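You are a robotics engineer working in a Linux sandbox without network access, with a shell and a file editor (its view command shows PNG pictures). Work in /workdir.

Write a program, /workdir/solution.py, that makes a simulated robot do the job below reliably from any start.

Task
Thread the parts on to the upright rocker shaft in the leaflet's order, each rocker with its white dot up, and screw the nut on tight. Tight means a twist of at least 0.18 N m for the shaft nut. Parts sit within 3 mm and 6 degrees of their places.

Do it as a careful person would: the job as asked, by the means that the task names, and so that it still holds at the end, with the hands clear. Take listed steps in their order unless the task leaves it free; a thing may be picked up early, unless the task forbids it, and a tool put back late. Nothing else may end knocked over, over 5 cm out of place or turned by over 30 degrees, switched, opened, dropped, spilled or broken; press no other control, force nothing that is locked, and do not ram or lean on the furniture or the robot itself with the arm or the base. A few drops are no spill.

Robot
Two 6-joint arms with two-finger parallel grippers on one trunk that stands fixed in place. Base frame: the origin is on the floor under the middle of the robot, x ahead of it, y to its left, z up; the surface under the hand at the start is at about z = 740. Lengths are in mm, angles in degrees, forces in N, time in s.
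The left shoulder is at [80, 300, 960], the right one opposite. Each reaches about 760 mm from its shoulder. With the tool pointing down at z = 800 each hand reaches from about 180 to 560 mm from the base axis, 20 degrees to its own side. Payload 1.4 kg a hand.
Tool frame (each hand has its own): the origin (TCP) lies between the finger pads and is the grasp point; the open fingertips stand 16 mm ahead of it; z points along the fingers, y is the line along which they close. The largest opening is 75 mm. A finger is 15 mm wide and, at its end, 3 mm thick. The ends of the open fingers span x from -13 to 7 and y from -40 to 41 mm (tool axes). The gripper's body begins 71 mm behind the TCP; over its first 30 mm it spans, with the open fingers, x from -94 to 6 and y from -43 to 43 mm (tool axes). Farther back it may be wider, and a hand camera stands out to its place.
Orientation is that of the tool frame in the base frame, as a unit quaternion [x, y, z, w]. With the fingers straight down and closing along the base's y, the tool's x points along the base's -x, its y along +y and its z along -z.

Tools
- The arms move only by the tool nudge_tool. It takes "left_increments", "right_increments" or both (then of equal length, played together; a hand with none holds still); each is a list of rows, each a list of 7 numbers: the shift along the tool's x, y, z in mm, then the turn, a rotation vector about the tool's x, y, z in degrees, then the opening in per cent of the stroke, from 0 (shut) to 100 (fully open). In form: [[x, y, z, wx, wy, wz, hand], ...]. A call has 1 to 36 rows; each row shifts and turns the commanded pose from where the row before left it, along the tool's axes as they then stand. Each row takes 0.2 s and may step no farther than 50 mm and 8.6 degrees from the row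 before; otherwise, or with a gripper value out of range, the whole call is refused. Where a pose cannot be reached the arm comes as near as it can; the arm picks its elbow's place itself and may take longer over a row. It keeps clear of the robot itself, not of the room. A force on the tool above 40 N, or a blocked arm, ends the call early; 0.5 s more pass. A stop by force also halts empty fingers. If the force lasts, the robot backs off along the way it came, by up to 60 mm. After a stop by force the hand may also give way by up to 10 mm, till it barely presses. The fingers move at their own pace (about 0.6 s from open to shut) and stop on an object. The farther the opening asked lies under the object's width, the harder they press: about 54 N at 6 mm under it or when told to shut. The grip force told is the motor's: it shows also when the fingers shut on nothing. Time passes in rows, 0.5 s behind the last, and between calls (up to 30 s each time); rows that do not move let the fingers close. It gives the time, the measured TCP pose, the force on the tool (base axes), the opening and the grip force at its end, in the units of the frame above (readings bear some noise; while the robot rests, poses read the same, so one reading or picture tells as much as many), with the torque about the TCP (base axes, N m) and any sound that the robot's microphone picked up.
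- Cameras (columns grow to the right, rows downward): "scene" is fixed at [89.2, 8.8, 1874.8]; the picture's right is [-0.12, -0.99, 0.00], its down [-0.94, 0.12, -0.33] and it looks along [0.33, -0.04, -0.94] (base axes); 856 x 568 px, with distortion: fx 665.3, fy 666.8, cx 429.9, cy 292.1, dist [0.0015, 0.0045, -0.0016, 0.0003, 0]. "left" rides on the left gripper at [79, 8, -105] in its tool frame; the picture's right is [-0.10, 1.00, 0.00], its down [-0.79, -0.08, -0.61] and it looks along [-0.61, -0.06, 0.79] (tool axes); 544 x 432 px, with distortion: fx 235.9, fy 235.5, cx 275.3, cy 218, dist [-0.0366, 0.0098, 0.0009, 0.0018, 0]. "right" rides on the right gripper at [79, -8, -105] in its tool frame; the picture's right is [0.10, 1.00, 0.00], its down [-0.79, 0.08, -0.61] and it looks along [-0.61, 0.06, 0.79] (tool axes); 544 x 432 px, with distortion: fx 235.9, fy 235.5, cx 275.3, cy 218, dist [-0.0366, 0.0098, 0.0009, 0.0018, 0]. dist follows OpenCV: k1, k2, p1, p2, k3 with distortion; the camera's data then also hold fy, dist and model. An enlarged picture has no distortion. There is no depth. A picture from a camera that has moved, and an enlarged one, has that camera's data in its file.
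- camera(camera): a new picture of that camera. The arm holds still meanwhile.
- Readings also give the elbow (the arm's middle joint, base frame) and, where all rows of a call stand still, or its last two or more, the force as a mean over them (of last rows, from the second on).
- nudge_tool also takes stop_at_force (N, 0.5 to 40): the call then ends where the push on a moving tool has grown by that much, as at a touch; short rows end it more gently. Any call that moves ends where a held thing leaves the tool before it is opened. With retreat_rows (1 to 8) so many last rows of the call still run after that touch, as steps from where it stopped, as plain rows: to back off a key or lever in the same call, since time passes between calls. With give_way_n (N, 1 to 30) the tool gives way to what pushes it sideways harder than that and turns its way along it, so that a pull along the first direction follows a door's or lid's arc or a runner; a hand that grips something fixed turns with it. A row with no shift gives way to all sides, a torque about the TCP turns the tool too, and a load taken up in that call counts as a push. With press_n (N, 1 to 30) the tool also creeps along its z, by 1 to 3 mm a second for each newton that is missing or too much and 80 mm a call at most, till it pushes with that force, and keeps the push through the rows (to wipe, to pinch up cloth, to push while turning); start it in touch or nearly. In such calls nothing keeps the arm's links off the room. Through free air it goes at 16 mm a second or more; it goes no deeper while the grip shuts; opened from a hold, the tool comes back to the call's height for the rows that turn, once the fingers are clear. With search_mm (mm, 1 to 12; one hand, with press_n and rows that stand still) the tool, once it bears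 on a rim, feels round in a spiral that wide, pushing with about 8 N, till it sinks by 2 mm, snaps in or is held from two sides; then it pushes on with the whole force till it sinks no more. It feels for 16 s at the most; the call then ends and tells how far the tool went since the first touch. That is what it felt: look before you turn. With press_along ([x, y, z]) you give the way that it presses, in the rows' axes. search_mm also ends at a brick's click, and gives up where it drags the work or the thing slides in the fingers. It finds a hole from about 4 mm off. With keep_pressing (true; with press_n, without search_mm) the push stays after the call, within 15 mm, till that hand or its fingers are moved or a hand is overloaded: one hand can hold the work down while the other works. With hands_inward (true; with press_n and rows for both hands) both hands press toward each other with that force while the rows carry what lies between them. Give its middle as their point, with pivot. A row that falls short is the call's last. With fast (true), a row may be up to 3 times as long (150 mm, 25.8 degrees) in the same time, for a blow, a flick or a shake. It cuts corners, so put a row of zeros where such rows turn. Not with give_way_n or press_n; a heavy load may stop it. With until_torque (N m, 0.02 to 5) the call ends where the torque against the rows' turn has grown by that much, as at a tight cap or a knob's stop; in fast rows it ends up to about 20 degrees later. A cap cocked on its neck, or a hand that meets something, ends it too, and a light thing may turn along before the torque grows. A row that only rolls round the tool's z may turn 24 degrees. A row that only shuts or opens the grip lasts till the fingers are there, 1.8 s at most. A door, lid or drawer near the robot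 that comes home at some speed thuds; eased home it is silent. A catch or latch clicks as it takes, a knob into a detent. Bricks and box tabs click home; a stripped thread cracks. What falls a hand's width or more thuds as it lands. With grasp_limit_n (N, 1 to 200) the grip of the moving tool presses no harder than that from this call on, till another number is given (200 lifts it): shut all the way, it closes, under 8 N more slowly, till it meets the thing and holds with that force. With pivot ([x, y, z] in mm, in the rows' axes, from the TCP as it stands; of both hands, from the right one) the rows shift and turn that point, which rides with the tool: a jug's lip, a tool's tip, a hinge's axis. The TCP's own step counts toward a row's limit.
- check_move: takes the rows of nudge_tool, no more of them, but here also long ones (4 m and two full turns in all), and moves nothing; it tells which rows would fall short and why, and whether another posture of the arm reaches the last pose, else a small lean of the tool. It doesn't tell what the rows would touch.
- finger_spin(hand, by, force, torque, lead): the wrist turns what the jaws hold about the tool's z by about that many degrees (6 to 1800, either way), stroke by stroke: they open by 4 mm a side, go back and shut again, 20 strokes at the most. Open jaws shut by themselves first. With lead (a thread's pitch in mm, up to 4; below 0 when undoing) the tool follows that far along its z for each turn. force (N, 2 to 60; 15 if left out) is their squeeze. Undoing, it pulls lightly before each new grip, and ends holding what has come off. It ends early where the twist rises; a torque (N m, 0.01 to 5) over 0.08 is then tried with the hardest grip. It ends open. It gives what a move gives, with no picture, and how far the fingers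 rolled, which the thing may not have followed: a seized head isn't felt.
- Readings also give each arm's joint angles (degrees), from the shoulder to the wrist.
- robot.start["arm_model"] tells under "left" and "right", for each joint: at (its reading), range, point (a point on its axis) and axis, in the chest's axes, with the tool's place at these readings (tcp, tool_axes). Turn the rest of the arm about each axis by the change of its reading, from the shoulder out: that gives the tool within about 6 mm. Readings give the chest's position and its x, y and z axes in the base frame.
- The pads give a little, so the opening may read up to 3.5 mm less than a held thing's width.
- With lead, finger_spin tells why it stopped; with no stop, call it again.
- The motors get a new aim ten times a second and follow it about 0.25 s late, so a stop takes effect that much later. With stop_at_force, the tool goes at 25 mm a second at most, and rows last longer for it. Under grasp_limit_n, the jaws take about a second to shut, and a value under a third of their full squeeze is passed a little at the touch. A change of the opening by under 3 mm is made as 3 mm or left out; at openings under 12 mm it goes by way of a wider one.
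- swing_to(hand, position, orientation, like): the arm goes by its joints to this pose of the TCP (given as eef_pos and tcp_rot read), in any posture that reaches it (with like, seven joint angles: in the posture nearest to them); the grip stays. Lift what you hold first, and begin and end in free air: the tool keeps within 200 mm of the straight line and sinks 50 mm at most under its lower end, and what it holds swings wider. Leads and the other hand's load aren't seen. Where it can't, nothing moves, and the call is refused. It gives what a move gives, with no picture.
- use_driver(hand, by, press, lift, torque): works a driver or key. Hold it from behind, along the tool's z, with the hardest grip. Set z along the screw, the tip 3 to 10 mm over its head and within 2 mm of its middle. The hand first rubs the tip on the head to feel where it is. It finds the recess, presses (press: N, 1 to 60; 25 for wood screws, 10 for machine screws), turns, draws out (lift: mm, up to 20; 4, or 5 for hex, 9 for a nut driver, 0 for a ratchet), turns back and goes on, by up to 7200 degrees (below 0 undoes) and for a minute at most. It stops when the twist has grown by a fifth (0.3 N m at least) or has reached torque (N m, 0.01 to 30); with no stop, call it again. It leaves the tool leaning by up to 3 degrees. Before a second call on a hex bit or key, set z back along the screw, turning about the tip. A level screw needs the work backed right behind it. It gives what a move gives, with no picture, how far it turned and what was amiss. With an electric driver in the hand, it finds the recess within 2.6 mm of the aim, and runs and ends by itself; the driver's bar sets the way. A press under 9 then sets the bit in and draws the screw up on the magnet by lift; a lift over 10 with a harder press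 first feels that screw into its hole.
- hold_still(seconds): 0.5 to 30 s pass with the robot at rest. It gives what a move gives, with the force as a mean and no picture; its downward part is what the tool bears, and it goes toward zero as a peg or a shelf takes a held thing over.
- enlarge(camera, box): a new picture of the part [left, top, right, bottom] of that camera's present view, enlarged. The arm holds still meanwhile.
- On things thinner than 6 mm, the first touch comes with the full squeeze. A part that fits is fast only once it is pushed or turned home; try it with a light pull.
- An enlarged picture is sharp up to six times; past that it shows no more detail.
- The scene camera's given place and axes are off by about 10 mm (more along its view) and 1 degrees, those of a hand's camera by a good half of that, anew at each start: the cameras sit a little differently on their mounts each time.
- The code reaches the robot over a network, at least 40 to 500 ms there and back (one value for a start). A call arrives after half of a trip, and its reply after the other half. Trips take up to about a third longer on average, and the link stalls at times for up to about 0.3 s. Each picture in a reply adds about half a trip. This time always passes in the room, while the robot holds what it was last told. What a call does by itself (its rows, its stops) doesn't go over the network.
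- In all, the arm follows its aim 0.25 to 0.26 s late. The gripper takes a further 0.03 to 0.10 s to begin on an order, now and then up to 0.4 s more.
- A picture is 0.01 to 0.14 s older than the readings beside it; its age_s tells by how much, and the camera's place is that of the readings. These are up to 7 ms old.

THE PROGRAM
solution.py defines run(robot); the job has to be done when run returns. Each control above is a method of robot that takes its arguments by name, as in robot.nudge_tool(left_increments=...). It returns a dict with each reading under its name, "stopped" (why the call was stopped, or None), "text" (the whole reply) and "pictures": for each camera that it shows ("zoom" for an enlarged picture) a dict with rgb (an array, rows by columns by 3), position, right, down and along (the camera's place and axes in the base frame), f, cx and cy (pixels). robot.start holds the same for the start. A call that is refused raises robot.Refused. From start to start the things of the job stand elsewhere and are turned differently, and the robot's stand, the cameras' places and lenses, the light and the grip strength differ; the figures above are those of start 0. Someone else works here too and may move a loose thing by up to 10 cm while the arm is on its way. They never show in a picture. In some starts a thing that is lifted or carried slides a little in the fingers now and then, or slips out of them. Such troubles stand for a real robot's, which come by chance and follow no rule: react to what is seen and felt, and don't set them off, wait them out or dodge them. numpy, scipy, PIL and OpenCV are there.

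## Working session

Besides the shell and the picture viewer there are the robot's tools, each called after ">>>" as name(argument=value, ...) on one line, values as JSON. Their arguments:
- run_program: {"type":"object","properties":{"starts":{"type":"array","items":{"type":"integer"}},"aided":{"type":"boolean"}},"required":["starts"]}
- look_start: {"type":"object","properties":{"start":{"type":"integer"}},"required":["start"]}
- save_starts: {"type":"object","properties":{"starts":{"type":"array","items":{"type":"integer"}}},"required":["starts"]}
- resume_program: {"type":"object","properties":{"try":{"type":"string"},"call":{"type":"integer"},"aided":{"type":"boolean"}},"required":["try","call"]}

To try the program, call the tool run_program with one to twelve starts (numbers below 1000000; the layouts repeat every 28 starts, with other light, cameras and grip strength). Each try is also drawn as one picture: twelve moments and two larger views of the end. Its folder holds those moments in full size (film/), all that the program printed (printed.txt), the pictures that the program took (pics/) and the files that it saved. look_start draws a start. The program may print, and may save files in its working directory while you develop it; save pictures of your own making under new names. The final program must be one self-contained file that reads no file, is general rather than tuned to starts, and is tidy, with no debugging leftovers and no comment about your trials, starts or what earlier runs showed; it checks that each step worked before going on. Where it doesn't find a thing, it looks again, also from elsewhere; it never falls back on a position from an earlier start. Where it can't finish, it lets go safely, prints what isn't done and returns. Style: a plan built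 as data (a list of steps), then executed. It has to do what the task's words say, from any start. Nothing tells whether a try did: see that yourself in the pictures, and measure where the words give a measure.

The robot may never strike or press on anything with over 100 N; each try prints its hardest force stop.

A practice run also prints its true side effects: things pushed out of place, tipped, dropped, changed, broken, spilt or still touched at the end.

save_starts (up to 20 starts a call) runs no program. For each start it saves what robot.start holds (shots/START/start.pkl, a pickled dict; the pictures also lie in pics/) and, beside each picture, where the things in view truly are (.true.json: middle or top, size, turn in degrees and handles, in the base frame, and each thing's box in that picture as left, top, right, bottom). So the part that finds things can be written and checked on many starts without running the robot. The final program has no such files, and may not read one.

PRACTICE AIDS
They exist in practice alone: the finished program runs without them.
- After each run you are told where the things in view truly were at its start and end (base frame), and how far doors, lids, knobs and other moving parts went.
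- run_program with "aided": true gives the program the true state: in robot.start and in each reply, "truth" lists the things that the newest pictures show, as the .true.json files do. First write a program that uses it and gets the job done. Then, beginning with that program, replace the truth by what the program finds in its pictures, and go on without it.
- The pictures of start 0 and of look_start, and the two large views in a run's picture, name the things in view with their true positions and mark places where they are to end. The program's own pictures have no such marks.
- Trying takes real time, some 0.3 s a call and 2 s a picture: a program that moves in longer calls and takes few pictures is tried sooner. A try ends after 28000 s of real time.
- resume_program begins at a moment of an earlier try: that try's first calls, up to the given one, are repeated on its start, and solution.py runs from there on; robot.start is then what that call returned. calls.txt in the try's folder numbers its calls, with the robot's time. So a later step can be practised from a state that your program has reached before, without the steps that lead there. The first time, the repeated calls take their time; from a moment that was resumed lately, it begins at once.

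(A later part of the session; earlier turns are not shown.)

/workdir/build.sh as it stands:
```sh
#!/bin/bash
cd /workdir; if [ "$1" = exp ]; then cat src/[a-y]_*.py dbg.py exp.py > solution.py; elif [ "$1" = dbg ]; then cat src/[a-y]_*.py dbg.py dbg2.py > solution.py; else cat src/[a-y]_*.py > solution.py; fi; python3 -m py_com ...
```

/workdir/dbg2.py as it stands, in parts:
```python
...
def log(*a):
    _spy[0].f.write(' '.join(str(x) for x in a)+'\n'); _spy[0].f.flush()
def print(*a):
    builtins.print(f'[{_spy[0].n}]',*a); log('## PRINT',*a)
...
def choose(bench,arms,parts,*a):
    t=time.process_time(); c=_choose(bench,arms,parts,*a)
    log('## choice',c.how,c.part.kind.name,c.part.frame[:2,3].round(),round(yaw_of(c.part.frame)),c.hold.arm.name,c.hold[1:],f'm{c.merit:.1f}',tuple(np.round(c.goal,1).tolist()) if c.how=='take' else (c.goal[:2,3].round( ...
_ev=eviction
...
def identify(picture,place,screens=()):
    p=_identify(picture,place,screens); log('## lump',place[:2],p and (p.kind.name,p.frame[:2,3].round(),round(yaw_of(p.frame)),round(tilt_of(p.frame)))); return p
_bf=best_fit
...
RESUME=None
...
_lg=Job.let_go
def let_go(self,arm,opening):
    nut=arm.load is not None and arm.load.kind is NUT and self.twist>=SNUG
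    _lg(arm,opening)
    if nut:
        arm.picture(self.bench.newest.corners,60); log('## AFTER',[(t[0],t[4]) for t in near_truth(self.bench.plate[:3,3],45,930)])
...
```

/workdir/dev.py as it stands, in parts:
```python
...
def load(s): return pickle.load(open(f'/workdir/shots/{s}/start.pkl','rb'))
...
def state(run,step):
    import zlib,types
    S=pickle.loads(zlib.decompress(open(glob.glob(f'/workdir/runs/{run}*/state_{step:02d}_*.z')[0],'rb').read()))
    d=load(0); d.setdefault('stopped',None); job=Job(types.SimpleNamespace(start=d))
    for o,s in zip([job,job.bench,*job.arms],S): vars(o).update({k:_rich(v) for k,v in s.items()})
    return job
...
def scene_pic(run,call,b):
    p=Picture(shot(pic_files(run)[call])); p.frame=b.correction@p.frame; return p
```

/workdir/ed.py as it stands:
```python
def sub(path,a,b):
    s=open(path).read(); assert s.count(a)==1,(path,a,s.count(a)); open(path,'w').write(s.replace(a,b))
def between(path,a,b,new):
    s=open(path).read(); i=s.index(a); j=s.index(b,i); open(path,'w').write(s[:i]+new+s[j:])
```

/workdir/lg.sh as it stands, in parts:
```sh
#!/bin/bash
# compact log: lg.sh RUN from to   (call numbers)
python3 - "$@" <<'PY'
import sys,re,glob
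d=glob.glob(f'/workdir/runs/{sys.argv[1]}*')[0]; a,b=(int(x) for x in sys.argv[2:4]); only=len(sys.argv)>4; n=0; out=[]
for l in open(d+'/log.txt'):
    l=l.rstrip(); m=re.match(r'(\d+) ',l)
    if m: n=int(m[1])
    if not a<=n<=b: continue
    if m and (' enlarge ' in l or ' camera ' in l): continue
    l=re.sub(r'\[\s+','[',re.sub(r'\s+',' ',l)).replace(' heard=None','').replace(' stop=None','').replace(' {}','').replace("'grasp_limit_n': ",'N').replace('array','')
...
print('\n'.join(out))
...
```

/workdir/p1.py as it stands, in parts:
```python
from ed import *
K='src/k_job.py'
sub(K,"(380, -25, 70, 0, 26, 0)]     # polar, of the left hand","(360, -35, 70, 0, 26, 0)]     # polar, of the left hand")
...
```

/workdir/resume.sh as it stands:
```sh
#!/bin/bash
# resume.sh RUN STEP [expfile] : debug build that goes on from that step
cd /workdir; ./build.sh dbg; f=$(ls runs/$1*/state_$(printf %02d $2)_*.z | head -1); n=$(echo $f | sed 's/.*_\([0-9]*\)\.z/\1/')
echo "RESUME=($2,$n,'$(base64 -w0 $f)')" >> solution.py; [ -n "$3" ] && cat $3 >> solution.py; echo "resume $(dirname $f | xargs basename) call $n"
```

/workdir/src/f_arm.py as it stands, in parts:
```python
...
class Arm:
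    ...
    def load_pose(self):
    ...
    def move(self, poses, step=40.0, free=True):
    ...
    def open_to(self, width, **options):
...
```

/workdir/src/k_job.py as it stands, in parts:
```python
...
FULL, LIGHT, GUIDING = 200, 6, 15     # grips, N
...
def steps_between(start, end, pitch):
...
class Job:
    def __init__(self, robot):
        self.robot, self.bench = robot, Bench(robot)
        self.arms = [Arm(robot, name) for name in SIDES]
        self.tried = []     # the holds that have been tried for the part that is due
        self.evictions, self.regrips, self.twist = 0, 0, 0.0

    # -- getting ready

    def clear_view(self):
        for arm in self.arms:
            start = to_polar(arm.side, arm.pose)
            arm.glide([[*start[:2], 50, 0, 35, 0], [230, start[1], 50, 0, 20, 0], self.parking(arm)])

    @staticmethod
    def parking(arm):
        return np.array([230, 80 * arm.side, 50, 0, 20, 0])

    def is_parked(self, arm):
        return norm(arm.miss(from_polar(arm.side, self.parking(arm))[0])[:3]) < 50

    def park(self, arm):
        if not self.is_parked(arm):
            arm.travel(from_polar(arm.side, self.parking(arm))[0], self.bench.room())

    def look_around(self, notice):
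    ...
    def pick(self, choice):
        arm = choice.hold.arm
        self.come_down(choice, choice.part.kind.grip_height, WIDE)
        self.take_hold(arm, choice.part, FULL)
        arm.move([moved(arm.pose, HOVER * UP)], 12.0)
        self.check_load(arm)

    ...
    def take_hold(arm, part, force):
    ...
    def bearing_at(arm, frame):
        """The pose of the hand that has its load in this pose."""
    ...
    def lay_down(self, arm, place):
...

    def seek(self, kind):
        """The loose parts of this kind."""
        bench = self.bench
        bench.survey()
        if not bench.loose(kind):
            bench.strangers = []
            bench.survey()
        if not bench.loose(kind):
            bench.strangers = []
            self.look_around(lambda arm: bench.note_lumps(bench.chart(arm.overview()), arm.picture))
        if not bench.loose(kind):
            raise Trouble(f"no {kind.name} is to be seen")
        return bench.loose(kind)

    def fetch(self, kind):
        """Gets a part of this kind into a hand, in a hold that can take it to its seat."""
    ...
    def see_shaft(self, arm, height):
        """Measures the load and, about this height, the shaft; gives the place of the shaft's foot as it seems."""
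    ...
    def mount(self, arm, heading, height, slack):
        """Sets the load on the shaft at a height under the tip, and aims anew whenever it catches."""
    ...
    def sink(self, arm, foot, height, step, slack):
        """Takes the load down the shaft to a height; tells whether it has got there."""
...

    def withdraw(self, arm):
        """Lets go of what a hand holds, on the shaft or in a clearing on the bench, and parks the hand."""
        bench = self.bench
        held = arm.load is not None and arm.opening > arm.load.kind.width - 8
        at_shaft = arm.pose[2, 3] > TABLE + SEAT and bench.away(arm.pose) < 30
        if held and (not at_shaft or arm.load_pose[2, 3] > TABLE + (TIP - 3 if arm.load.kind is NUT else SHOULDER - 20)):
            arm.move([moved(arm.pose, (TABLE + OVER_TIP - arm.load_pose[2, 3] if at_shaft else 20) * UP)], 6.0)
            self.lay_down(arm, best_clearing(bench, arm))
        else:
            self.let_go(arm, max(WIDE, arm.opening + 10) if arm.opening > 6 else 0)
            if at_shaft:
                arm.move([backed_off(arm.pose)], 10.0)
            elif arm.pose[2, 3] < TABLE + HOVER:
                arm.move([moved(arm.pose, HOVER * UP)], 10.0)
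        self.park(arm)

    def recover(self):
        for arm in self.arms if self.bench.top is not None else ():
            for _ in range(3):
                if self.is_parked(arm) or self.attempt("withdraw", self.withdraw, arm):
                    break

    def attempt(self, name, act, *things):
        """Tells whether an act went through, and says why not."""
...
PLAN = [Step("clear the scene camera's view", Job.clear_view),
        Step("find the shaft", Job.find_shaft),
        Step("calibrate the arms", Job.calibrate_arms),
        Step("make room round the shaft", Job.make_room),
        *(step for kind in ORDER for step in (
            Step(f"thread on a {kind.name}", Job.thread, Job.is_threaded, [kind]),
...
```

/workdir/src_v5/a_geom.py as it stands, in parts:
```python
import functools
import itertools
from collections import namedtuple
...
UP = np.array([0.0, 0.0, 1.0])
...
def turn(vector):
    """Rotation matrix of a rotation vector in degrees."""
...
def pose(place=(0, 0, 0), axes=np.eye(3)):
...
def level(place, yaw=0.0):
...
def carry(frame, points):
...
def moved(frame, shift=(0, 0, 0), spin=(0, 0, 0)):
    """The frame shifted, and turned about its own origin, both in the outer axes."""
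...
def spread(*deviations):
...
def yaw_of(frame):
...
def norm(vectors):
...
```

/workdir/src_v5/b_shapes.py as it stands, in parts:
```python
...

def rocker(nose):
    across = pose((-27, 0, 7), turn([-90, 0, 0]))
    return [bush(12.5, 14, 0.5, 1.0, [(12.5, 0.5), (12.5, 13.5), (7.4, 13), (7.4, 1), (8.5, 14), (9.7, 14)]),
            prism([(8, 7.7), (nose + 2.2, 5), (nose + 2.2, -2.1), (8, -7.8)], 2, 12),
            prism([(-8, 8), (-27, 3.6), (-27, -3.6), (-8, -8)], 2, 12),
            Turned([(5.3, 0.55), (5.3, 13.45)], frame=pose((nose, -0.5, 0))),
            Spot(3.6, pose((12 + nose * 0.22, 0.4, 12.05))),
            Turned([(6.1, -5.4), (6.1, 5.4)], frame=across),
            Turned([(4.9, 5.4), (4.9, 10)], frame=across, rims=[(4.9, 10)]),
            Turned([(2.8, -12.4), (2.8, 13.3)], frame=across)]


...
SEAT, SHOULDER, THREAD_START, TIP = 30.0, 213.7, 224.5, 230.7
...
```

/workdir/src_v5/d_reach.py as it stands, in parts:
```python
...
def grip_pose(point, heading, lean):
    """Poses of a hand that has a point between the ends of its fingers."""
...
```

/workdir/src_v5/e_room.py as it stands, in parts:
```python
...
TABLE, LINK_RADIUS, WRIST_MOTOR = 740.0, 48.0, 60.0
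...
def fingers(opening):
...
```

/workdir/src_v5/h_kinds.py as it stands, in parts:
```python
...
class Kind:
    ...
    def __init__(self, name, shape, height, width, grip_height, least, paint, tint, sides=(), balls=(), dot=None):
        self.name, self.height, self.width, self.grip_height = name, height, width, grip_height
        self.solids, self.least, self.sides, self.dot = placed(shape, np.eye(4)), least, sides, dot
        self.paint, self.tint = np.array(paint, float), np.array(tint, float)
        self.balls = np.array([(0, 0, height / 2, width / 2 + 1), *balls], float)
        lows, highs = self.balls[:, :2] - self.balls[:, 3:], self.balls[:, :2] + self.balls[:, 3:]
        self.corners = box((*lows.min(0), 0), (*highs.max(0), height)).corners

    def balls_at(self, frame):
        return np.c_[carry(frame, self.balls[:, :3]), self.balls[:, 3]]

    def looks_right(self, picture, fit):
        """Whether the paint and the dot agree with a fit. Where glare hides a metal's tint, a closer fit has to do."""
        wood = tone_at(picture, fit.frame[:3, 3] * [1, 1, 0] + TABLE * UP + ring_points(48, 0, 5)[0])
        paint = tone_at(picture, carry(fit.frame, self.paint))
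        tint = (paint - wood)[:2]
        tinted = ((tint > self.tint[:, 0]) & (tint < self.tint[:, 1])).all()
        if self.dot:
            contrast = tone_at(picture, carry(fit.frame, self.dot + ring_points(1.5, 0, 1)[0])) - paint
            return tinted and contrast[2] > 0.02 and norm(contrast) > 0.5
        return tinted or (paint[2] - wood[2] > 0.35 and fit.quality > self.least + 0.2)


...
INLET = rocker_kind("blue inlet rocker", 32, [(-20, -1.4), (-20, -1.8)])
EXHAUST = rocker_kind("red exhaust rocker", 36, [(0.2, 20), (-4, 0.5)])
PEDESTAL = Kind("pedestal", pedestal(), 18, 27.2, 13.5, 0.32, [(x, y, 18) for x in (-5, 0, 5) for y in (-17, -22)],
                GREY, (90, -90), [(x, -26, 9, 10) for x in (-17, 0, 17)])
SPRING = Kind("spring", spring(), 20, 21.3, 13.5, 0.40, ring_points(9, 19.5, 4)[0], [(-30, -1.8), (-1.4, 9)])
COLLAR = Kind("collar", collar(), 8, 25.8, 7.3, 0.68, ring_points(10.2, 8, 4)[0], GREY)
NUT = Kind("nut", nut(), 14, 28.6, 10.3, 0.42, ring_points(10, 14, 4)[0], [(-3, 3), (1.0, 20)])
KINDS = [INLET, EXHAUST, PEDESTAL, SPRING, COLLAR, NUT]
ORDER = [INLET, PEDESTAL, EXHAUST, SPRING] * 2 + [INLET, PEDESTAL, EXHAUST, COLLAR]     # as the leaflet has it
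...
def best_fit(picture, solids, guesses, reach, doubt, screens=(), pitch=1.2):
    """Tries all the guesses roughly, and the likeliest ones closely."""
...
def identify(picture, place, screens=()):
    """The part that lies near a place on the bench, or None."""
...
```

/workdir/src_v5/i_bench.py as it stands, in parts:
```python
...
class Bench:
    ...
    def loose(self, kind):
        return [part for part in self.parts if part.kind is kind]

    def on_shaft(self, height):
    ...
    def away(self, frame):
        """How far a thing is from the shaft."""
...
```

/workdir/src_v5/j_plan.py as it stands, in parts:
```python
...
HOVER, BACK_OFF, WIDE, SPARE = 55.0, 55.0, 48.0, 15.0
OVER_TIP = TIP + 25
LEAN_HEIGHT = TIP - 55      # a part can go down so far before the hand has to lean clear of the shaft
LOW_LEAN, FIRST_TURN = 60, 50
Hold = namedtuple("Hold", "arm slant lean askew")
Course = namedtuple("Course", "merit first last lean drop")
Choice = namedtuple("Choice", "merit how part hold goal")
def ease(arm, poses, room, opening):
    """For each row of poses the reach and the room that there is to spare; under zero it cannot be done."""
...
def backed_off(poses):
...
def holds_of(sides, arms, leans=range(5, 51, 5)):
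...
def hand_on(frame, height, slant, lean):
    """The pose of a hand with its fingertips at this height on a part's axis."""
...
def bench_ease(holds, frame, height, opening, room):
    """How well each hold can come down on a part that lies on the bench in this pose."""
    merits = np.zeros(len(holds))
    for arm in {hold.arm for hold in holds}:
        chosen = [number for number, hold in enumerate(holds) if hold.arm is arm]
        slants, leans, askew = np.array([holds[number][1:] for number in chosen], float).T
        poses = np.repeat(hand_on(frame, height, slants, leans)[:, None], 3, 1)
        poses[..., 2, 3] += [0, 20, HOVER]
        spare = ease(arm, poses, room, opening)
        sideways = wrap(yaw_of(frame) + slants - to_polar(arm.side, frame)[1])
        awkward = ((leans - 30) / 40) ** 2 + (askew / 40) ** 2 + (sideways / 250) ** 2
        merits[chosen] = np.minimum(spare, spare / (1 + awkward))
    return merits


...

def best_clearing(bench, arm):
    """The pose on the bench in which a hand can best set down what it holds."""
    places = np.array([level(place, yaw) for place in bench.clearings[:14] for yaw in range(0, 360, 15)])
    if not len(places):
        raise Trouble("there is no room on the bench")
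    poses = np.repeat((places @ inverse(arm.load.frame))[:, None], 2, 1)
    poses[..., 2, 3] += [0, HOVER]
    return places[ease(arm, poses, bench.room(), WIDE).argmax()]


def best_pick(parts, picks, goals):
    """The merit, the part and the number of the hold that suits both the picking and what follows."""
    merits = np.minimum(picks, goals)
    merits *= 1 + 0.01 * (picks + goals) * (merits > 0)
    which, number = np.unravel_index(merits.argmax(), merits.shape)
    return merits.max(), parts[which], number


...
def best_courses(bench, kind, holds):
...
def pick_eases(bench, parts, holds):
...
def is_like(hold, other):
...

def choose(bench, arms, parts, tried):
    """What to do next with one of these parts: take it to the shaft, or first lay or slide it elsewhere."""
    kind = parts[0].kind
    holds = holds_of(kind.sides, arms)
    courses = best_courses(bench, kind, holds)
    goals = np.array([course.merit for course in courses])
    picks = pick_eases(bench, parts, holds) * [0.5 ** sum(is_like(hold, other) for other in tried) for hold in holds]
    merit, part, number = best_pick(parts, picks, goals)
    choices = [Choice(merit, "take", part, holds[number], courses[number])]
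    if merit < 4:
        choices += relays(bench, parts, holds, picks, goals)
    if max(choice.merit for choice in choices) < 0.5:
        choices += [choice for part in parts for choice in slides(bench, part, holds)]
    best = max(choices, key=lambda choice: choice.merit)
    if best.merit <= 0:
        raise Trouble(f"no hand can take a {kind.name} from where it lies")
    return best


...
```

>>> resume_program(try="037_start197", call=140, aided=true)

```text
start 197: the program ran to its end; ended at 377 s after 36 calls; force stops 0; side effects: none; picture: runs/039_start197/film.png
truly, at the start (base frame, mm): inlet rocker middle [328.0, -122.0, 747.0], turned 132.0 degrees; shaft pedestal middle [619.0, -9.0, 749.0], turned 156.0 degrees; exhaust rocker middle [390.0, -262.0, 747.0], turned 1.0 degrees; spacer spring middle [364.0, 125.0, 750.0], turned -72.0 degrees; inlet rocker middle [527.0, 100.0, 747.0], turned 99.0 degrees; shaft pedestal middle [402.0, -357.0, 749.0], turned -149.0 degrees; exhaust rocker middle [513.0, -189.0, 747.0], turned -13.0 degrees; spacer spring middle [414.0, -168.0, 750.0], turned 9.0 degrees; inlet rocker middle [464.0, 54.0, 747.0], turned 90.0 degrees; shaft pedestal middle [692.0, 101.0, 749.0], turned -168.0 degrees; exhaust rocker middle [586.0, -106.0, 747.0], turned 84.0 degrees; end collar middle [355.0, 78.0, 744.0], turned -51.0 degrees; shaft nut middle [347.0, -16.0, 747.0], turned -24.0 degrees; new spacer middle [395.0, -430.0, 746.0], turned 90.0 degrees; new nozzle middle [485.0, -430.0, 767.0], turned 90.0 degrees; sooty nozzle middle [595.0, -510.0, 767.0], turned 90.0 degrees
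truly, at the end (base frame, mm): inlet rocker middle [456.0, -62.0, 777.0], turned -89.0 degrees; shaft pedestal middle [446.0, -60.0, 793.0], turned -89.0 degrees; exhaust rocker middle [390.0, -262.0, 747.0], turned 1.0 degrees; spacer spring middle [364.0, 125.0, 750.0], turned -72.0 degrees; inlet rocker middle [527.0, 100.0, 747.0], turned 99.0 degrees; shaft pedestal middle [402.0, -357.0, 749.0], turned -149.0 degrees; exhaust rocker middle [456.0, -65.0, 809.0], turned -88.0 degrees; spacer spring middle [414.0, -168.0, 750.0], turned 9.0 degrees; inlet rocker middle [464.0, 54.0, 747.0], turned 90.0 degrees; shaft pedestal middle [638.0, 97.0, 749.0], turned 133.0 degrees; exhaust rocker middle [586.0, -106.0, 747.0], turned 84.0 degrees; end collar middle [355.0, 78.0, 744.0], turned -51.0 degrees; shaft nut middle [347.0, -16.0, 747.0], turned -24.0 degrees; new spacer middle [395.0, -430.0, 746.0], turned 90.0 degrees; right spares cupboard door middle [529.0, 588.0, 920.0], turned to 0.0 degrees (shut 0.0, open 105.0)
truly, parts that move: right spares cupboard door turns from 0 (shut) to 105 (open) degrees: 0 at the start, 0 to 0 on the way, 0 at the end
[176] cpu 5
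```

```bash
cd /workdir && ./lg.sh 039_start197 153 190 | cut -c1-200
```

```text
# fit d003 see_load q0.66 d [-0.3 1.3 0.6 0.5 0.1 -0.1] yaw -69.2 z 992.3 tilt 1.0 true [(1000.0 -70.0 1)]
# fit d004 see_shaft q0.92 d [1.2 0.9 -0.7 -0 0.1 -0 ]
154 t340.8 left rows5 g0 o23.7 gf51.0 F[-0.1 -0.3 1.5] T[0.02 0.05 0.05] > aim_at_tip miss [0.4 -1.1 2.3 -0.4 -0.6 -0.1] free 39
# fit d005 see_load q0.70 d [-0.3 1.2 0.1 0.3 -0 0.1] yaw -69.1 z 977.9 tilt 1.0 true [(985.0 -70.0 1)]
# fit d006 see_shaft q0.91 d [0.6 0.2 -0.2 -0 0 -0 ]
156 t342.5 left rows3 g0 o23.7 gf50.7 F[3.0 -2.1 -0.3] T[0.04 -0.02 0.04] > aim_at_tip miss [1.6 -1.2 3.6 -0.3 -0.8 -0 ] free 41
157 t343.5 left rows2 g0 o23.7 gf51.2 F[3.1 -1.6 -2.4] T[0.03 0.02 0.04] > aim_at_tip miss [-1.8 0.1 -1.8 0.1 0.7 -0.1] free 41
158 t344.7 left rows3 g0 o23.7 gf50.5 F[0.5 1.2 0.5] T[0.05 -0.04 -0.01] > aim_at_tip miss [0.4 1.2 -1.3 0.5 -0 0.2] free 41
159 t346.9 left rows8 g0 o23.7 gf50.9 F[-0.3 0.6 0.6] T[0.02 0.08 0.02] > sink miss [0.9 -0 1.3 -0.6 -0.4 -0.1] free 41
160 t349.7 left rows11 g0 o23.7 gf51.1 F[-0.7 -0.5 0.8] T[0.09 0.04 0.02] > sink miss [0 -0.6 0.6 0.1 -0.2 -0.1] free 42
161 t351.7 left rows7 g0 o23.7 gf50.8 F[0.1 -0.1 1.4] T[0.0 0.07 -0.03] > sink miss [0.8 -0.1 0.4 0 -0.2 0.1] free 42
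162 t352.5 left rows1 g0 {N6} o24.4 gf8.7 F[-1.3 1.8 1.1] T[0.05 0.06 0.02]
163 t354.4 left rows7 g0 o24.2 gf8.3 F[3.5 -2.9 -2.0] T[0.05 -0.03 0.05] > lean_back miss [-0.2 -1.1 2.1 -0.3 0.1 0 ] free 36
164 t355.7 left rows1 g0 {N15} o23.9 gf14.5 F[4.5 -2.8 -1.4] T[0.03 -0.01 0.04]
165 t357.3 left rows5 g0 o23.9 gf13.3 F[-2.6 0.0 0.0] T[0.02 0.02 0.03] > swing miss [-0.5 -0.7 1.5 -0.1 -0.1 -0.3] free 22
166 t360.3 left rows12 g0 o23.9 gf13.3 F[-0.3 0.6 -0.2] T[0.03 0.02 -0.02] > sink miss [-0 0.4 2.3 -0.2 -0.3 -0.1] free 22
# fit d007 see_load q0.66 d [0 0.3 -0.1 -3.7 0.6 4.6] yaw -82.9 z 815.2 tilt 3.6 true [(823.0 -84.0 4)]
# fit d008 see_shaft q0.54 d [-0.1 0 0 -0 0 -0 ]
168 t362.6 left rows5 g0 o23.9 gf13.6 F[-2.0 2.4 2.0] T[-0.26 0.12 0.05] > sink miss [0.4 0.2 -0.9 0.3 0 0.1] free 23
# fit d009 see_load q0.65 d [0 0.2 -0.4 0.8 -0.2 0.2] yaw -87.4 z 807.4 tilt 0.6 true [(815.0 -88.0 1)]
# fit d010 see_shaft q0.52 d [-0.5 -0.2 -0.1 -0.1 -0 -0 ]
170 t364.6 left rows3 g0 o23.9 gf13.6 F[-2.9 0.0 1.0] T[0.13 0.03 0.02] > sink miss [-1.2 -0.6 0.8 -0.1 -0 -0.1] free 22
171 t365.5 left rows1 g52 o39.0 gf0.0 F[-1.3 1.1 1.8] T[0.0 0.02 -0.01]
172 t367.7 left rows8 g52 o39.0 gf0.0 F[3.0 -1.6 -1.6] T[0.07 -0.06 0.07] > leave_seat miss [-3.2 1.2 -2.4 0.5 0.8 -0.2] free 20
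173 t375.8 left rows36 g52 o39.0 gf0.0 F[0.1 -0.3 -2.1] T[0.07 -0.02 -0.04]
174 t376.8 left rows2 g52 o39.0 gf0.1 F[-0.3 1.1 -2.1] T[0.06 -0.04 -0.05] > park miss [-0.2 -1.4 4.8 0.6 0.2 0.2] free 16
# best d011 find_on_shaft q0.84 [468.7 -46.1 802 ] yaw -87.0 tilt 0.0
## stack red exhaust rocker [0.3 1.5] truth [('inl' 777.0 -89.0 0) ('sha' 793.0 -89.0 0) ('exh' 809.0 -88.0 0)]
## STEP 9 set the red exhaust rocker in its place at call 176
## PRINT cpu 5
```

```bash
cd /workdir && cat > exp_jam.py <<'E'

def experiment(job):
    kind=PLAN[RESUME[0]].things[0]
    (arm,_,lean,_),course=job.fetch(kind)
    foot=job.mount(arm,course.first,TIP-9,5.0)
    h=np.radians(course.first); ah=np.array([np.cos(h),np.sin(h),0]); lf=np.cross(UP,ah)
    for b in (2*ah,4*ah,-4*ah,4*lf,-4*lf,3*ah+3*lf,6*ah):
        log('## BIAS',b@ah,b@lf)
        f=moved(foot,b)
        job.sink(arm,f,TIP-9,2.5,5)
        job.attempt('lower',job.lower,arm,f,SHOULDER-14,4.0,6.0)
        arm.move([job.bearing_at(arm,moved(foot,(TIP-6)*UP))],5.0,free=False)
        foot=level(job.see_shaft(arm,TIP),yaw_of(foot))
    job.sink(arm,foot,SHOULDER-8,2.5,5)
    job.recover()
E
./resume.sh 037_start197 8 exp_jam.py
```

```text
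resume 037_start197 call 140
```

>>> resume_program(try="037_start197", call=140, aided=true)

```text
start 197: the program ran to its end; ended at 465 s after 76 calls; force stops 0; side effects: none; picture: runs/040_start197/film.png
truly, at the start (base frame, mm): inlet rocker middle [328.0, -122.0, 747.0], turned 132.0 degrees; shaft pedestal middle [619.0, -9.0, 749.0], turned 156.0 degrees; exhaust rocker middle [390.0, -262.0, 747.0], turned 1.0 degrees; spacer spring middle [364.0, 125.0, 750.0], turned -72.0 degrees; inlet rocker middle [527.0, 100.0, 747.0], turned 99.0 degrees; shaft pedestal middle [402.0, -357.0, 749.0], turned -149.0 degrees; exhaust rocker middle [513.0, -189.0, 747.0], turned -13.0 degrees; spacer spring middle [414.0, -168.0, 750.0], turned 9.0 degrees; inlet rocker middle [464.0, 54.0, 747.0], turned 90.0 degrees; shaft pedestal middle [692.0, 101.0, 749.0], turned -168.0 degrees; exhaust rocker middle [586.0, -106.0, 747.0], turned 84.0 degrees; end collar middle [355.0, 78.0, 744.0], turned -51.0 degrees; shaft nut middle [347.0, -16.0, 747.0], turned -24.0 degrees; new spacer middle [395.0, -430.0, 746.0], turned 90.0 degrees; new nozzle middle [485.0, -430.0, 767.0], turned 90.0 degrees; sooty nozzle middle [595.0, -510.0, 767.0], turned 90.0 degrees
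truly, at the end (base frame, mm): inlet rocker middle [456.0, -62.0, 777.0], turned -89.0 degrees; shaft pedestal middle [446.0, -60.0, 793.0], turned -89.0 degrees; exhaust rocker middle [390.0, -262.0, 747.0], turned 1.0 degrees; spacer spring middle [364.0, 125.0, 750.0], turned -72.0 degrees; inlet rocker middle [527.0, 100.0, 747.0], turned 99.0 degrees; shaft pedestal middle [404.0, -358.0, 749.0], turned -144.0 degrees; exhaust rocker middle [366.0, -343.0, 747.0], turned -130.0 degrees; spacer spring middle [421.0, -175.0, 750.0], turned 9.0 degrees; inlet rocker middle [464.0, 54.0, 747.0], turned 90.0 degrees; shaft pedestal middle [638.0, 97.0, 749.0], turned 133.0 degrees; exhaust rocker middle [586.0, -106.0, 747.0], turned 84.0 degrees; end collar middle [355.0, 78.0, 744.0], turned -51.0 degrees; shaft nut middle [347.0, -16.0, 747.0], turned -24.0 degrees; new spacer middle [395.0, -430.0, 746.0], turned 90.0 degrees; right spares cupboard door middle [529.0, 588.0, 920.0], turned to 0.0 degrees (shut 0.0, open 105.0)
truly, parts that move: right spares cupboard door turns from 0 (shut) to 105 (open) degrees: 0 at the start, 0 to 0 on the way, 0 at the end
[216] cpu 6
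```

```bash
cd /workdir && ./lg.sh 040_start197 158 290 | sed -E 's/ g0 o[0-9.]+ gf[0-9.]+//; s/ T\[[^]]*\]//; s/ free [0-9]+//' | grep -v see_shaft | cut -c1-130
```

```text
158 t345.6 left rows7 F[1.5 -0.6 0.2] > sink miss [1.2 -0.5 2.9 -0.2 -0.2 0.2]
## BIAS 2.0 1.6182878173278064e-18
159 t347.0 left rows4 F[-3.7 2.7 -1.8] > sink miss [1.3 -0.3 1.5 -0.2 -0.4 -0.2]
160 t349.2 left rows8 F[2.6 1.1 7.5] > sink miss [0.8 0.4 -12.3 1.2 -0.2 0.4]
161 t350.4 left rows3 F[0.3 3.5 7.5] > sink miss [0.5 0.2 -19.3 1.9 0 0.7]
162 t354.5 left rows18 F[3.8 -2.8 -0.4] > jiggle miss [0.4 -2.4 1.9 -0.2 -0.6 -0.3]
163 t355.7 left rows3 F[1.4 0.7 1.0] > sink miss [1.9 -0.6 -0.2 -0.2 -0.6 0 ]
164 t358.1 left rows9 F[-0.9 1.1 -2.9] > experiment miss [0 -0.7 -0.4 -0.1 -0.2 -0.1]
# fit d007 see_load q0.51 d [-0 -0 0.2 4.9 1.1 1.6] yaw -66.7 z 965.1 tilt 5.2 true [(971.0 -66.0 5)]
## BIAS 4.0 3.2365756346556127e-18
166 t359.9 left rows4 F[2.7 -1.6 -0.2] > sink miss [0.5 -1.4 0.9 -0.3 -0.6 -0.5]
167 t362.1 left rows8 F[2.3 2.5 5.5] > sink miss [1.2 -0.1 -13.8 1.6 -0 0.6]
168 t363.3 left rows3 F[1.3 4.2 8.3] > sink miss [1 0.1 -20.8 2 0 0.4]
169 t367.7 left rows19 F[4.6 -1.0 0.3] > jiggle miss [1 -2.7 2 -0.7 -1 -0.4]
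170 t368.9 left rows3 F[0.1 -0.4 -1.6] > sink miss [2.2 -1.9 2 -0.6 -0.5 -0.1]
171 t371.1 left rows8 F[-0.9 -1.0 -3.0] > experiment miss [0.3 -0.5 1.1 -0.3 -0.4 0.1]
# fit d009 see_load q0.65 d [-0.1 0.6 -0.6 2.8 0.6 2.3] yaw -66.3 z 962.9 tilt 3.2 true [(970.0 -67.0 2)]
## BIAS -4.0 -3.2365756346556127e-18
173 t372.7 left rows3 F[2.2 -2.0 0.4] > sink miss [0.4 0.7 -3.3 0.1 0.3 -0 ]
174 t375.3 left rows10 F[0.5 -0.5 0.4] > sink miss [-0.9 2.8 -7.3 1 1 0.4]
175 t376.3 left rows2 F[0.7 -1.7 2.2] > sink miss [-1.1 3 -6.9 0.8 0.6 0.5]
176 t379.1 left rows11 F[0.8 -0.4 -2.4] > experiment miss [0.8 0.6 0.4 -0.1 -0.5 0.2]
# fit d011 see_load q0.63 d [-0 0.2 0.6 -1.5 -0.3 0 ] yaw -68.7 z 964.7 tilt 1.3 true [(971.0 -70.0 1)]
## BIAS 3.2365756346556127e-18 4.0
178 t381.3 left rows6 F[-0.2 1.1 1.4] > sink miss [1.9 0.7 -1.6 0.2 -0.2 -0.1]
179 t383.3 left rows7 F[1.0 1.9 5.3] > sink miss [2.8 2.6 -12.5 1.3 -0.4 0.4]
180 t384.5 left rows3 F[1.4 2.9 8.4] > sink miss [2.6 2.5 -19.5 2.6 -0.5 1.1]
181 t388.7 left rows18 F[5.5 -3.2 0.0] > jiggle miss [2.6 -0.2 -1.4 -0.1 -1 0.1]
182 t390.1 left rows4 F[1.9 -1.6 1.0] > sink miss [2.3 -0.4 -0.8 -0 -0.6 0 ]
183 t392.4 left rows9 F[0.9 0.2 -3.0] > experiment miss [0.5 -0 0.3 -0.1 -0.1 0 ]
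# fit d013 see_load q0.67 d [-0 0.2 0 0.6 0.1 0.2] yaw -68.4 z 964.6 tilt 0.8 true [(971.0 -69.0 1)]
## BIAS -3.2365756346556127e-18 -4.0
185 t394.3 left rows4 F[5.2 -2.1 0.1] > sink miss [-1.1 -0.5 -2.3 0.1 0.1 -0.2]
186 t396.9 left rows10 F[1.7 1.9 4.1] > sink miss [-3 1.1 -11.8 0.7 0.9 -0.2]
187 t398.1 left rows3 F[1.6 3.2 8.1] > sink miss [-3.1 1 -19.2 1.7 1 0.4]
188 t402.3 left rows18 F[5.8 -2.0 -1.0] > jiggle miss [-4.2 -1.7 -0.6 -0.1 0.6 -0.5]
189 t403.7 left rows4 F[3.6 -1.3 1.3] > sink miss [-2.9 -0.1 -2.6 0.1 0.9 -0.4]
190 t406.1 left rows9 F[-0.3 0.2 -3.0] > experiment miss [0.8 -1.6 1.1 -0.2 -0.1 -0.3]
# fit d015 see_load q0.62 d [-0 0.1 0.1 0.3 0 0.1] yaw -68.2 z 963.7 tilt 0.5 true [(970.0 -69.0 1)]
## BIAS 3.0000000000000004 3.0000000000000004
192 t408.1 left rows5 F[-5.2 2.6 -1.4] > sink miss [1.3 -0.9 0.1 -0.1 -0.3 -0.1]
193 t410.4 left rows8 F[1.4 1.2 5.7] > sink miss [2.8 0.9 -13.3 1.4 -0.9 1 ]
194 t411.6 left rows3 F[0.6 4.8 7.9] > sink miss [2.3 0.6 -20.4 2.3 -0.9 1.1]
195 t416.0 left rows19 F[4.3 -1.4 0.7] > jiggle miss [2.9 -2.3 2.8 -0.5 -1.6 -0.2]
196 t417.2 left rows3 F[1.1 -0.6 -1.0] > sink miss [3.9 -1.1 0.7 -0.6 -1.4 -0.1]
197 t419.4 left rows8 F[0.0 0.6 -2.9] > experiment miss [0.6 -0.8 0.6 -0.2 -0.3 -0.2]
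# fit d017 see_load q0.70 d [-0 0.1 0.1 0.9 0.1 0.1] yaw -68.3 z 963.8 tilt 1.3 true [(970.0 -69.0 2)]
## BIAS 6.000000000000001 -1.6167859024179006e-16
199 t421.6 left rows6 F[-1.1 2.3 1.3] > sink miss [1.9 -1.2 -0.6 -0.5 -0.5 -0.1]
200 t423.6 left rows7 F[2.6 3.2 6.8] > sink miss [1.5 -1.5 -13.3 1.5 -1.2 0.4]
201 t424.8 left rows3 F[0.6 5.0 8.6] > sink miss [1.4 -1.4 -20.4 1.8 -0.7 0.3]
202 t429.2 left rows19 F[3.3 -0.9 -0.7] > jiggle miss [2.3 -3.9 4.4 -0.8 -1.5 -0.5]
203 t430.4 left rows3 F[1.3 1.8 0.5] > sink miss [2.8 -3.2 1.5 -0.8 -1.3 -0.2]
204 t432.8 left rows9 F[0.8 -0.3 -2.9] > experiment miss [0.9 -0.3 1.9 -0.2 -0.6 -0.2]
# fit d019 see_load q0.60 d [-0.1 0.5 0.4 1.3 0.2 0.3] yaw -68.0 z 963.1 tilt 1.8 true [(969.0 -69.0 3)]
206 t436.0 left rows11 F[-1.5 1.8 3.2] > sink miss [0.5 1.3 -6.1 0.3 -0.2 0.1]
207 t437.2 left rows3 F[-1.6 2.1 4.2] > sink miss [0.1 1.1 -10.7 0.5 -0.1 0.3]
208 t440.6 left rows14 F[0.5 -0.4 -2.6] > withdraw miss [-1.2 -1.6 1.9 -0.8 -0.4 -0.3]
209 t446.6 left rows26 F[-3.7 6.3 0.0] > lay_down miss [1.3 2.2 0.4 -0.6 0.1 -0.1] free -0
# fit d021 see_load q0.62 d [0 0 -0.1 0.6 -0.2 0.4] yaw -104.6 z 794.0 tilt 1.4 true [(801.0 -105.0 2)]
211 t448.8 left rows6 F[-1.4 2.0 4.7] > lay_down miss [-4.1 7.5 -22.7 1.1 1.4 -0.4]
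212 t450.6 left rows6 F[-2.3 4.0 9.9] > lay_down miss [-6.6 9.9 -29.3 1.9 1.7 -0.7]
213 t451.6 left rows1 g64 o48.4 gf0.0 F[0.8 -2.7 7.5]
214 t454.4 left rows11 g64 o48.4 gf0.0 F[-3.4 6.4 2.0] > lay_down miss [-1.8 3.7 -17.9 2.1 0.8 0.5] free -13
215 t462.5 left rows36 g64 o48.4 gf0.1 F[0.0 0.2 -1.5]
216 t465.4 left rows12 g64 o48.4 gf0.0 F[0.5 0.2 -1.8] > park miss [-2.5 -1.4 5 -0 -0 0.1]
## PRINT cpu 6
```

```bash
cd /workdir && cat src/a_geom.py | head -30 && cat > p2.py <<'E'
from ed import *
K='src/k_job.py'; J='src/j_plan.py'; H='src/h_kinds.py'
between(J,"def best_clearing","def best_pick","")
between(K,"    def withdraw(self","    def recover",'''    def withdraw(self, arm):
        """Lets go of what a hand holds, back where it lay unless it is well down the shaft, and parks the hand."""
        bench = self.bench
        held = arm.load is not None and arm.opening > arm.load.kind.width - 8
        at_shaft = arm.pose[2, 3] > TABLE + SEAT and bench.away(arm.pose) < 30
        height = arm.load_pose[2, 3] - TABLE if held else 0
        if held and self.origin is not None and (not at_shaft or height > max(bench.seat + 11, SHOULDER - 20)):
            arm.move([moved(arm.pose, (max(OVER_TIP - height, 5) if at_shaft else 20) * UP)], 6.0)
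            self.lay_down(arm, self.origin)
        else:
            self.let_go(arm, max(WIDE, arm.opening + 10) if arm.opening > 6 else 0)
            if at_shaft:
                arm.move([backed_off(arm.pose)], 10.0)
            elif arm.pose[2, 3] < TABLE + HOVER:
                arm.move([moved(arm.pose, HOVER * UP)], 10.0)
        self.park(arm)

''')
sub(K,'''        self.evictions, self.regrips, self.twist = 0, 0, 0.0
''','''        self.origin = None     # where the part in the hand lay on the bench
        self.evictions, self.regrips, self.twist = 0, 0, 0.0
''')
sub(K,'''        self.take_hold(arm, choice.part, FULL)
''','''        self.take_hold(arm, choice.part, FULL)
        self.origin = choice.part.frame
''')
sub(K,'''    @staticmethod
    def let_go(arm, opening):
        arm.load = None
''','''    def let_go(self, arm, opening):
        arm.load = self.origin = None
''')
sub('dbg2.py','    _lg(arm,opening)','    _lg(self,arm,opening)')
# flipping
sub(K,'''    def seek(self, kind):
''','''    def flip(self, choice):
        """Turns a rocker over: the hand tips it on to its tail, and it rolls on over that between slack fingers."""
        part, arm = choice.part, choice.hold.arm
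        self.pick(choice)
        angles = np.radians(steps_between(FLIP_LEANS[1] - FLIP_LEANS[0] - 10, 160, 10.0))
        drag = np.linspace(12, 0, len(angles))
        hubs = np.c_[TAIL * (1 + np.cos(angles)) + drag, 0 * angles, TAIL * np.sin(angles)]
        way = grip_pose(carry(part.frame, hubs), yaw_of(part.frame), FLIP_LEANS[1])
        arm.move([moved(way[0], 35 * UP), moved(way[0], 12 * UP)], 10.0)
        self.origin = None
        arm.open_to(0, grasp_limit_n=LIGHT)
        arm.move([moved(way[0], -4 * UP), *way], 4.0, free=False)
        self.let_go(arm, WIDE)
        arm.move([moved(arm.pose, HOVER * UP)], 10.0)
        self.park(arm)

    def seek(self, kind):
''')
sub(K,'"""The loose parts of this kind."""','"""The loose parts of this kind, or else those that lie face down."""')
sub('src/i_bench.py','''        return [part for part in self.parts if part.kind is kind]
''','''        return ([part for part in self.parts if part.kind is kind]
                or [part for part in self.parts if part.kind is FACE_DOWN.get(kind)])
''')
sub(J,"LOW_LEAN, FIRST_TURN = 60, 50\n","LOW_LEAN, FIRST_TURN = 60, 50\nFLIP_LEANS = -30, 48        # of the hand, before and after it has tipped a rocker on end\n")
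sub(J,'''        poses[..., 2, 3] += [0, 20, HOVER]
        spare = ease(arm, poses, room, opening)
''','''        poses[..., 2, 3] += [0, 20, HOVER]
        poses[leans < 0, 1] = hand_on(frame, height + 5, 0, FLIP_LEANS[1])
        spare = ease(arm, poses, room, opening)
''')
between(J,"def choose(","    if merit < 4:",'''def choose(bench, arms, parts, tried):
    """What to do next with one of these parts: take it to the shaft or flip it, or first lay or slide it elsewhere."""
    kind = parts[0].kind
    holds = holds_of(kind.sides, arms)
    if kind.face_up:
        how, courses = "take", best_courses(bench, kind, holds)
    else:
        holds += [Hold(arm, 0, FLIP_LEANS[0], 0) for arm in arms]
        how, courses = "flip", [Course(SPARE * (hold.lean < 0), 0, 0, 0, 0) for hold in holds]
    goals = np.array([course.merit for course in courses])
    picks = pick_eases(bench, parts, holds) * [0.5 ** sum(is_like(hold, other) for other in tried) for hold in holds]
    merit, part, number = best_pick(parts, picks, goals)
    choices = [Choice(merit, how, part, holds[number], courses[number])]
''')
sub(H,'''        self.paint, self.tint = np.array(paint, float), np.array(tint, float)
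''','''        self.paint, self.tint, self.face_up = np.array(paint, float), np.array(tint, float), True
''')
sub(H,'''    def balls_at(self, frame):
''','''    def turned_over(self):
        other = copy.copy(self)
        other.solids = [(solid, pose(self.height * UP, turn([180, 0, 0])) @ frame) for solid, frame in self.solids]
        other.face_up = False
        return other

    def balls_at(self, frame):
''')
sub(H,"return tinted and contrast[2] > 0.02 and norm(contrast) > 0.5","return tinted and self.face_up == (contrast[2] > 0.02 and norm(contrast) > 0.5)")
sub(H,"KINDS = [INLET, EXHAUST, PEDESTAL, SPRING, COLLAR, NUT]","FACE_DOWN = {kind: kind.turned_over() for kind in (INLET, EXHAUST)}\nKINDS = [INLET, EXHAUST, PEDESTAL, SPRING, COLLAR, NUT, *FACE_DOWN.values()]")
sub('src/b_shapes.py','''def rocker(nose):
    across = pose((-27, 0, 7), turn([-90, 0, 0]))''','''TAIL = 27.0     # from a rocker's bore to its adjusting screw


def rocker(nose):
    across = pose((-TAIL, 0, 7), turn([-90, 0, 0]))''')
sub('src/b_shapes.py',"(-27, 3.6), (-27, -3.6)","(-TAIL, 3.6), (-TAIL, -3.6)")
sub('src/a_geom.py',"import functools\n","import copy\nimport functools\n")
sub('dbg2.py',"if c.how=='take' else","if c.how in('take','flip') else")
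sub('dbg2.py',"p and (p.kind.name,","p and (p.kind.name+('' if p.kind.face_up else ' DOWN'),")
E
python3 p2.py && ./build.sh && cat > t73.py <<'E'
from dev import *
from t24 import *
job=state('037_start205',20); b=job.bench
for c in (82,83):
    p=scene_pic('037_start205',c,b)
    for place in ([444,124,740.],[404,148,740.],[424,112,740]):
        place=np.array(place,float); r=identify(p,place); print(c,place,r and (r.kind.name,r.kind.face_up,r.frame[:2,3],yaw_of(r.frame)))
p=scene_pic('037_start205',82,b)
for kind in KINDS:
    fit=best_fit(p,kind.solids,[level([444,124,740],y) for y in (range(0,360,10) if kind.sides else [0])],25,spread(20,20,0,0,0,20)); print(kind.name,kind.face_up,round(fit.quality,2),fit.frame[:2,3],kind.looks_right(p,fit))
room=b.room([])
for arm in job.arms:
  print(arm.name)
  for x in (250,330,410,490,570):
    print(x,*[''.join('#' if bench_ease([Hold(arm,0,FLIP_LEANS[0],0)],level([x,y,740],a),9.5,WIDE,room)[0]>1.2 else '.' for a in range(-180,180,30)) for y in range(-360,200,80)])
E
python3 t73.py
```

```text
import functools
import itertools
from collections import namedtuple

import cv2
import numpy as np
from scipy import ndimage
from scipy.spatial import ConvexHull, cKDTree
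from scipy.spatial.transform import Rotation

UP = np.array([0.0, 0.0, 1.0])


# ---------------------------------------------------------------- poses

def turn(vector):
    """Rotation matrix of a rotation vector in degrees."""
    return cv2.Rodrigues(np.radians(np.asarray(vector, float)))[0]


def turn_vector(matrix):
    return Rotation.from_matrix(matrix[:3, :3]).as_rotvec(degrees=True)


def pose(place=(0, 0, 0), axes=np.eye(3)):
    result = np.eye(4)
    result[:3, :3], result[:3, 3] = axes, place
    return result


82 [444. 124. 740.] ('blue inlet rocker', False, array([426.32, 108.63]), np.float64(-142.8901747030376))
82 [404. 148. 740.] ('pedestal', True, array([405.33, 123.55]), np.float64(173.0247682686909))
82 [424. 112. 740.] ('pedestal', True, array([405.41, 123.32]), np.float64(172.71127894144308))
83 [444. 124. 740.] ('blue inlet rocker', False, array([426.32, 108.6 ]), np.float64(-142.89560642042366))
83 [404. 148. 740.] ('pedestal', True, array([405.35, 123.5 ]), np.float64(172.98372699634814))
83 [424. 112. 740.] ('pedestal', True, array([405.42, 123.3 ]), np.float64(172.7065339784953))
blue inlet rocker True 0.59 [425.32 109.6 ] False
red exhaust rocker True 0.56 [425.35 109.6 ] False
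pedestal True 0.27 [424.91 111.53] False
spring True 0.4 [425.73 110.79] False
collar True 0.47 [426.59 108.73] False
nut True 0.21 [436.83 127.68] False
blue inlet rocker False 0.7 [425.32 109.54] True
red exhaust rocker False 0.59 [425.32 109.54] False
left
250 ............ ............ ............ ............ ............ ............ ...#........
330 ............ ............ ............ ............ ............ ..#......... ..#.........
410 ............ ............ ............ ............ ............ ............ ............
490 ............ ............ ............ ............ ............ ............ ............
570 ............ ............ ............ ............ ............ ............ ............
right
250 ............ ............ .........#.. .........#.. ............ ............ ............
330 ........#... ....#....... ....##...... ............ ............ ............ ............
410 ...#........ ............ ............ ............ ............ ............ ............
490 ............ ...#........ ............ ............ ............ ............ ............
570 ............ ............ ............ ............ ............ ............ ............
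```

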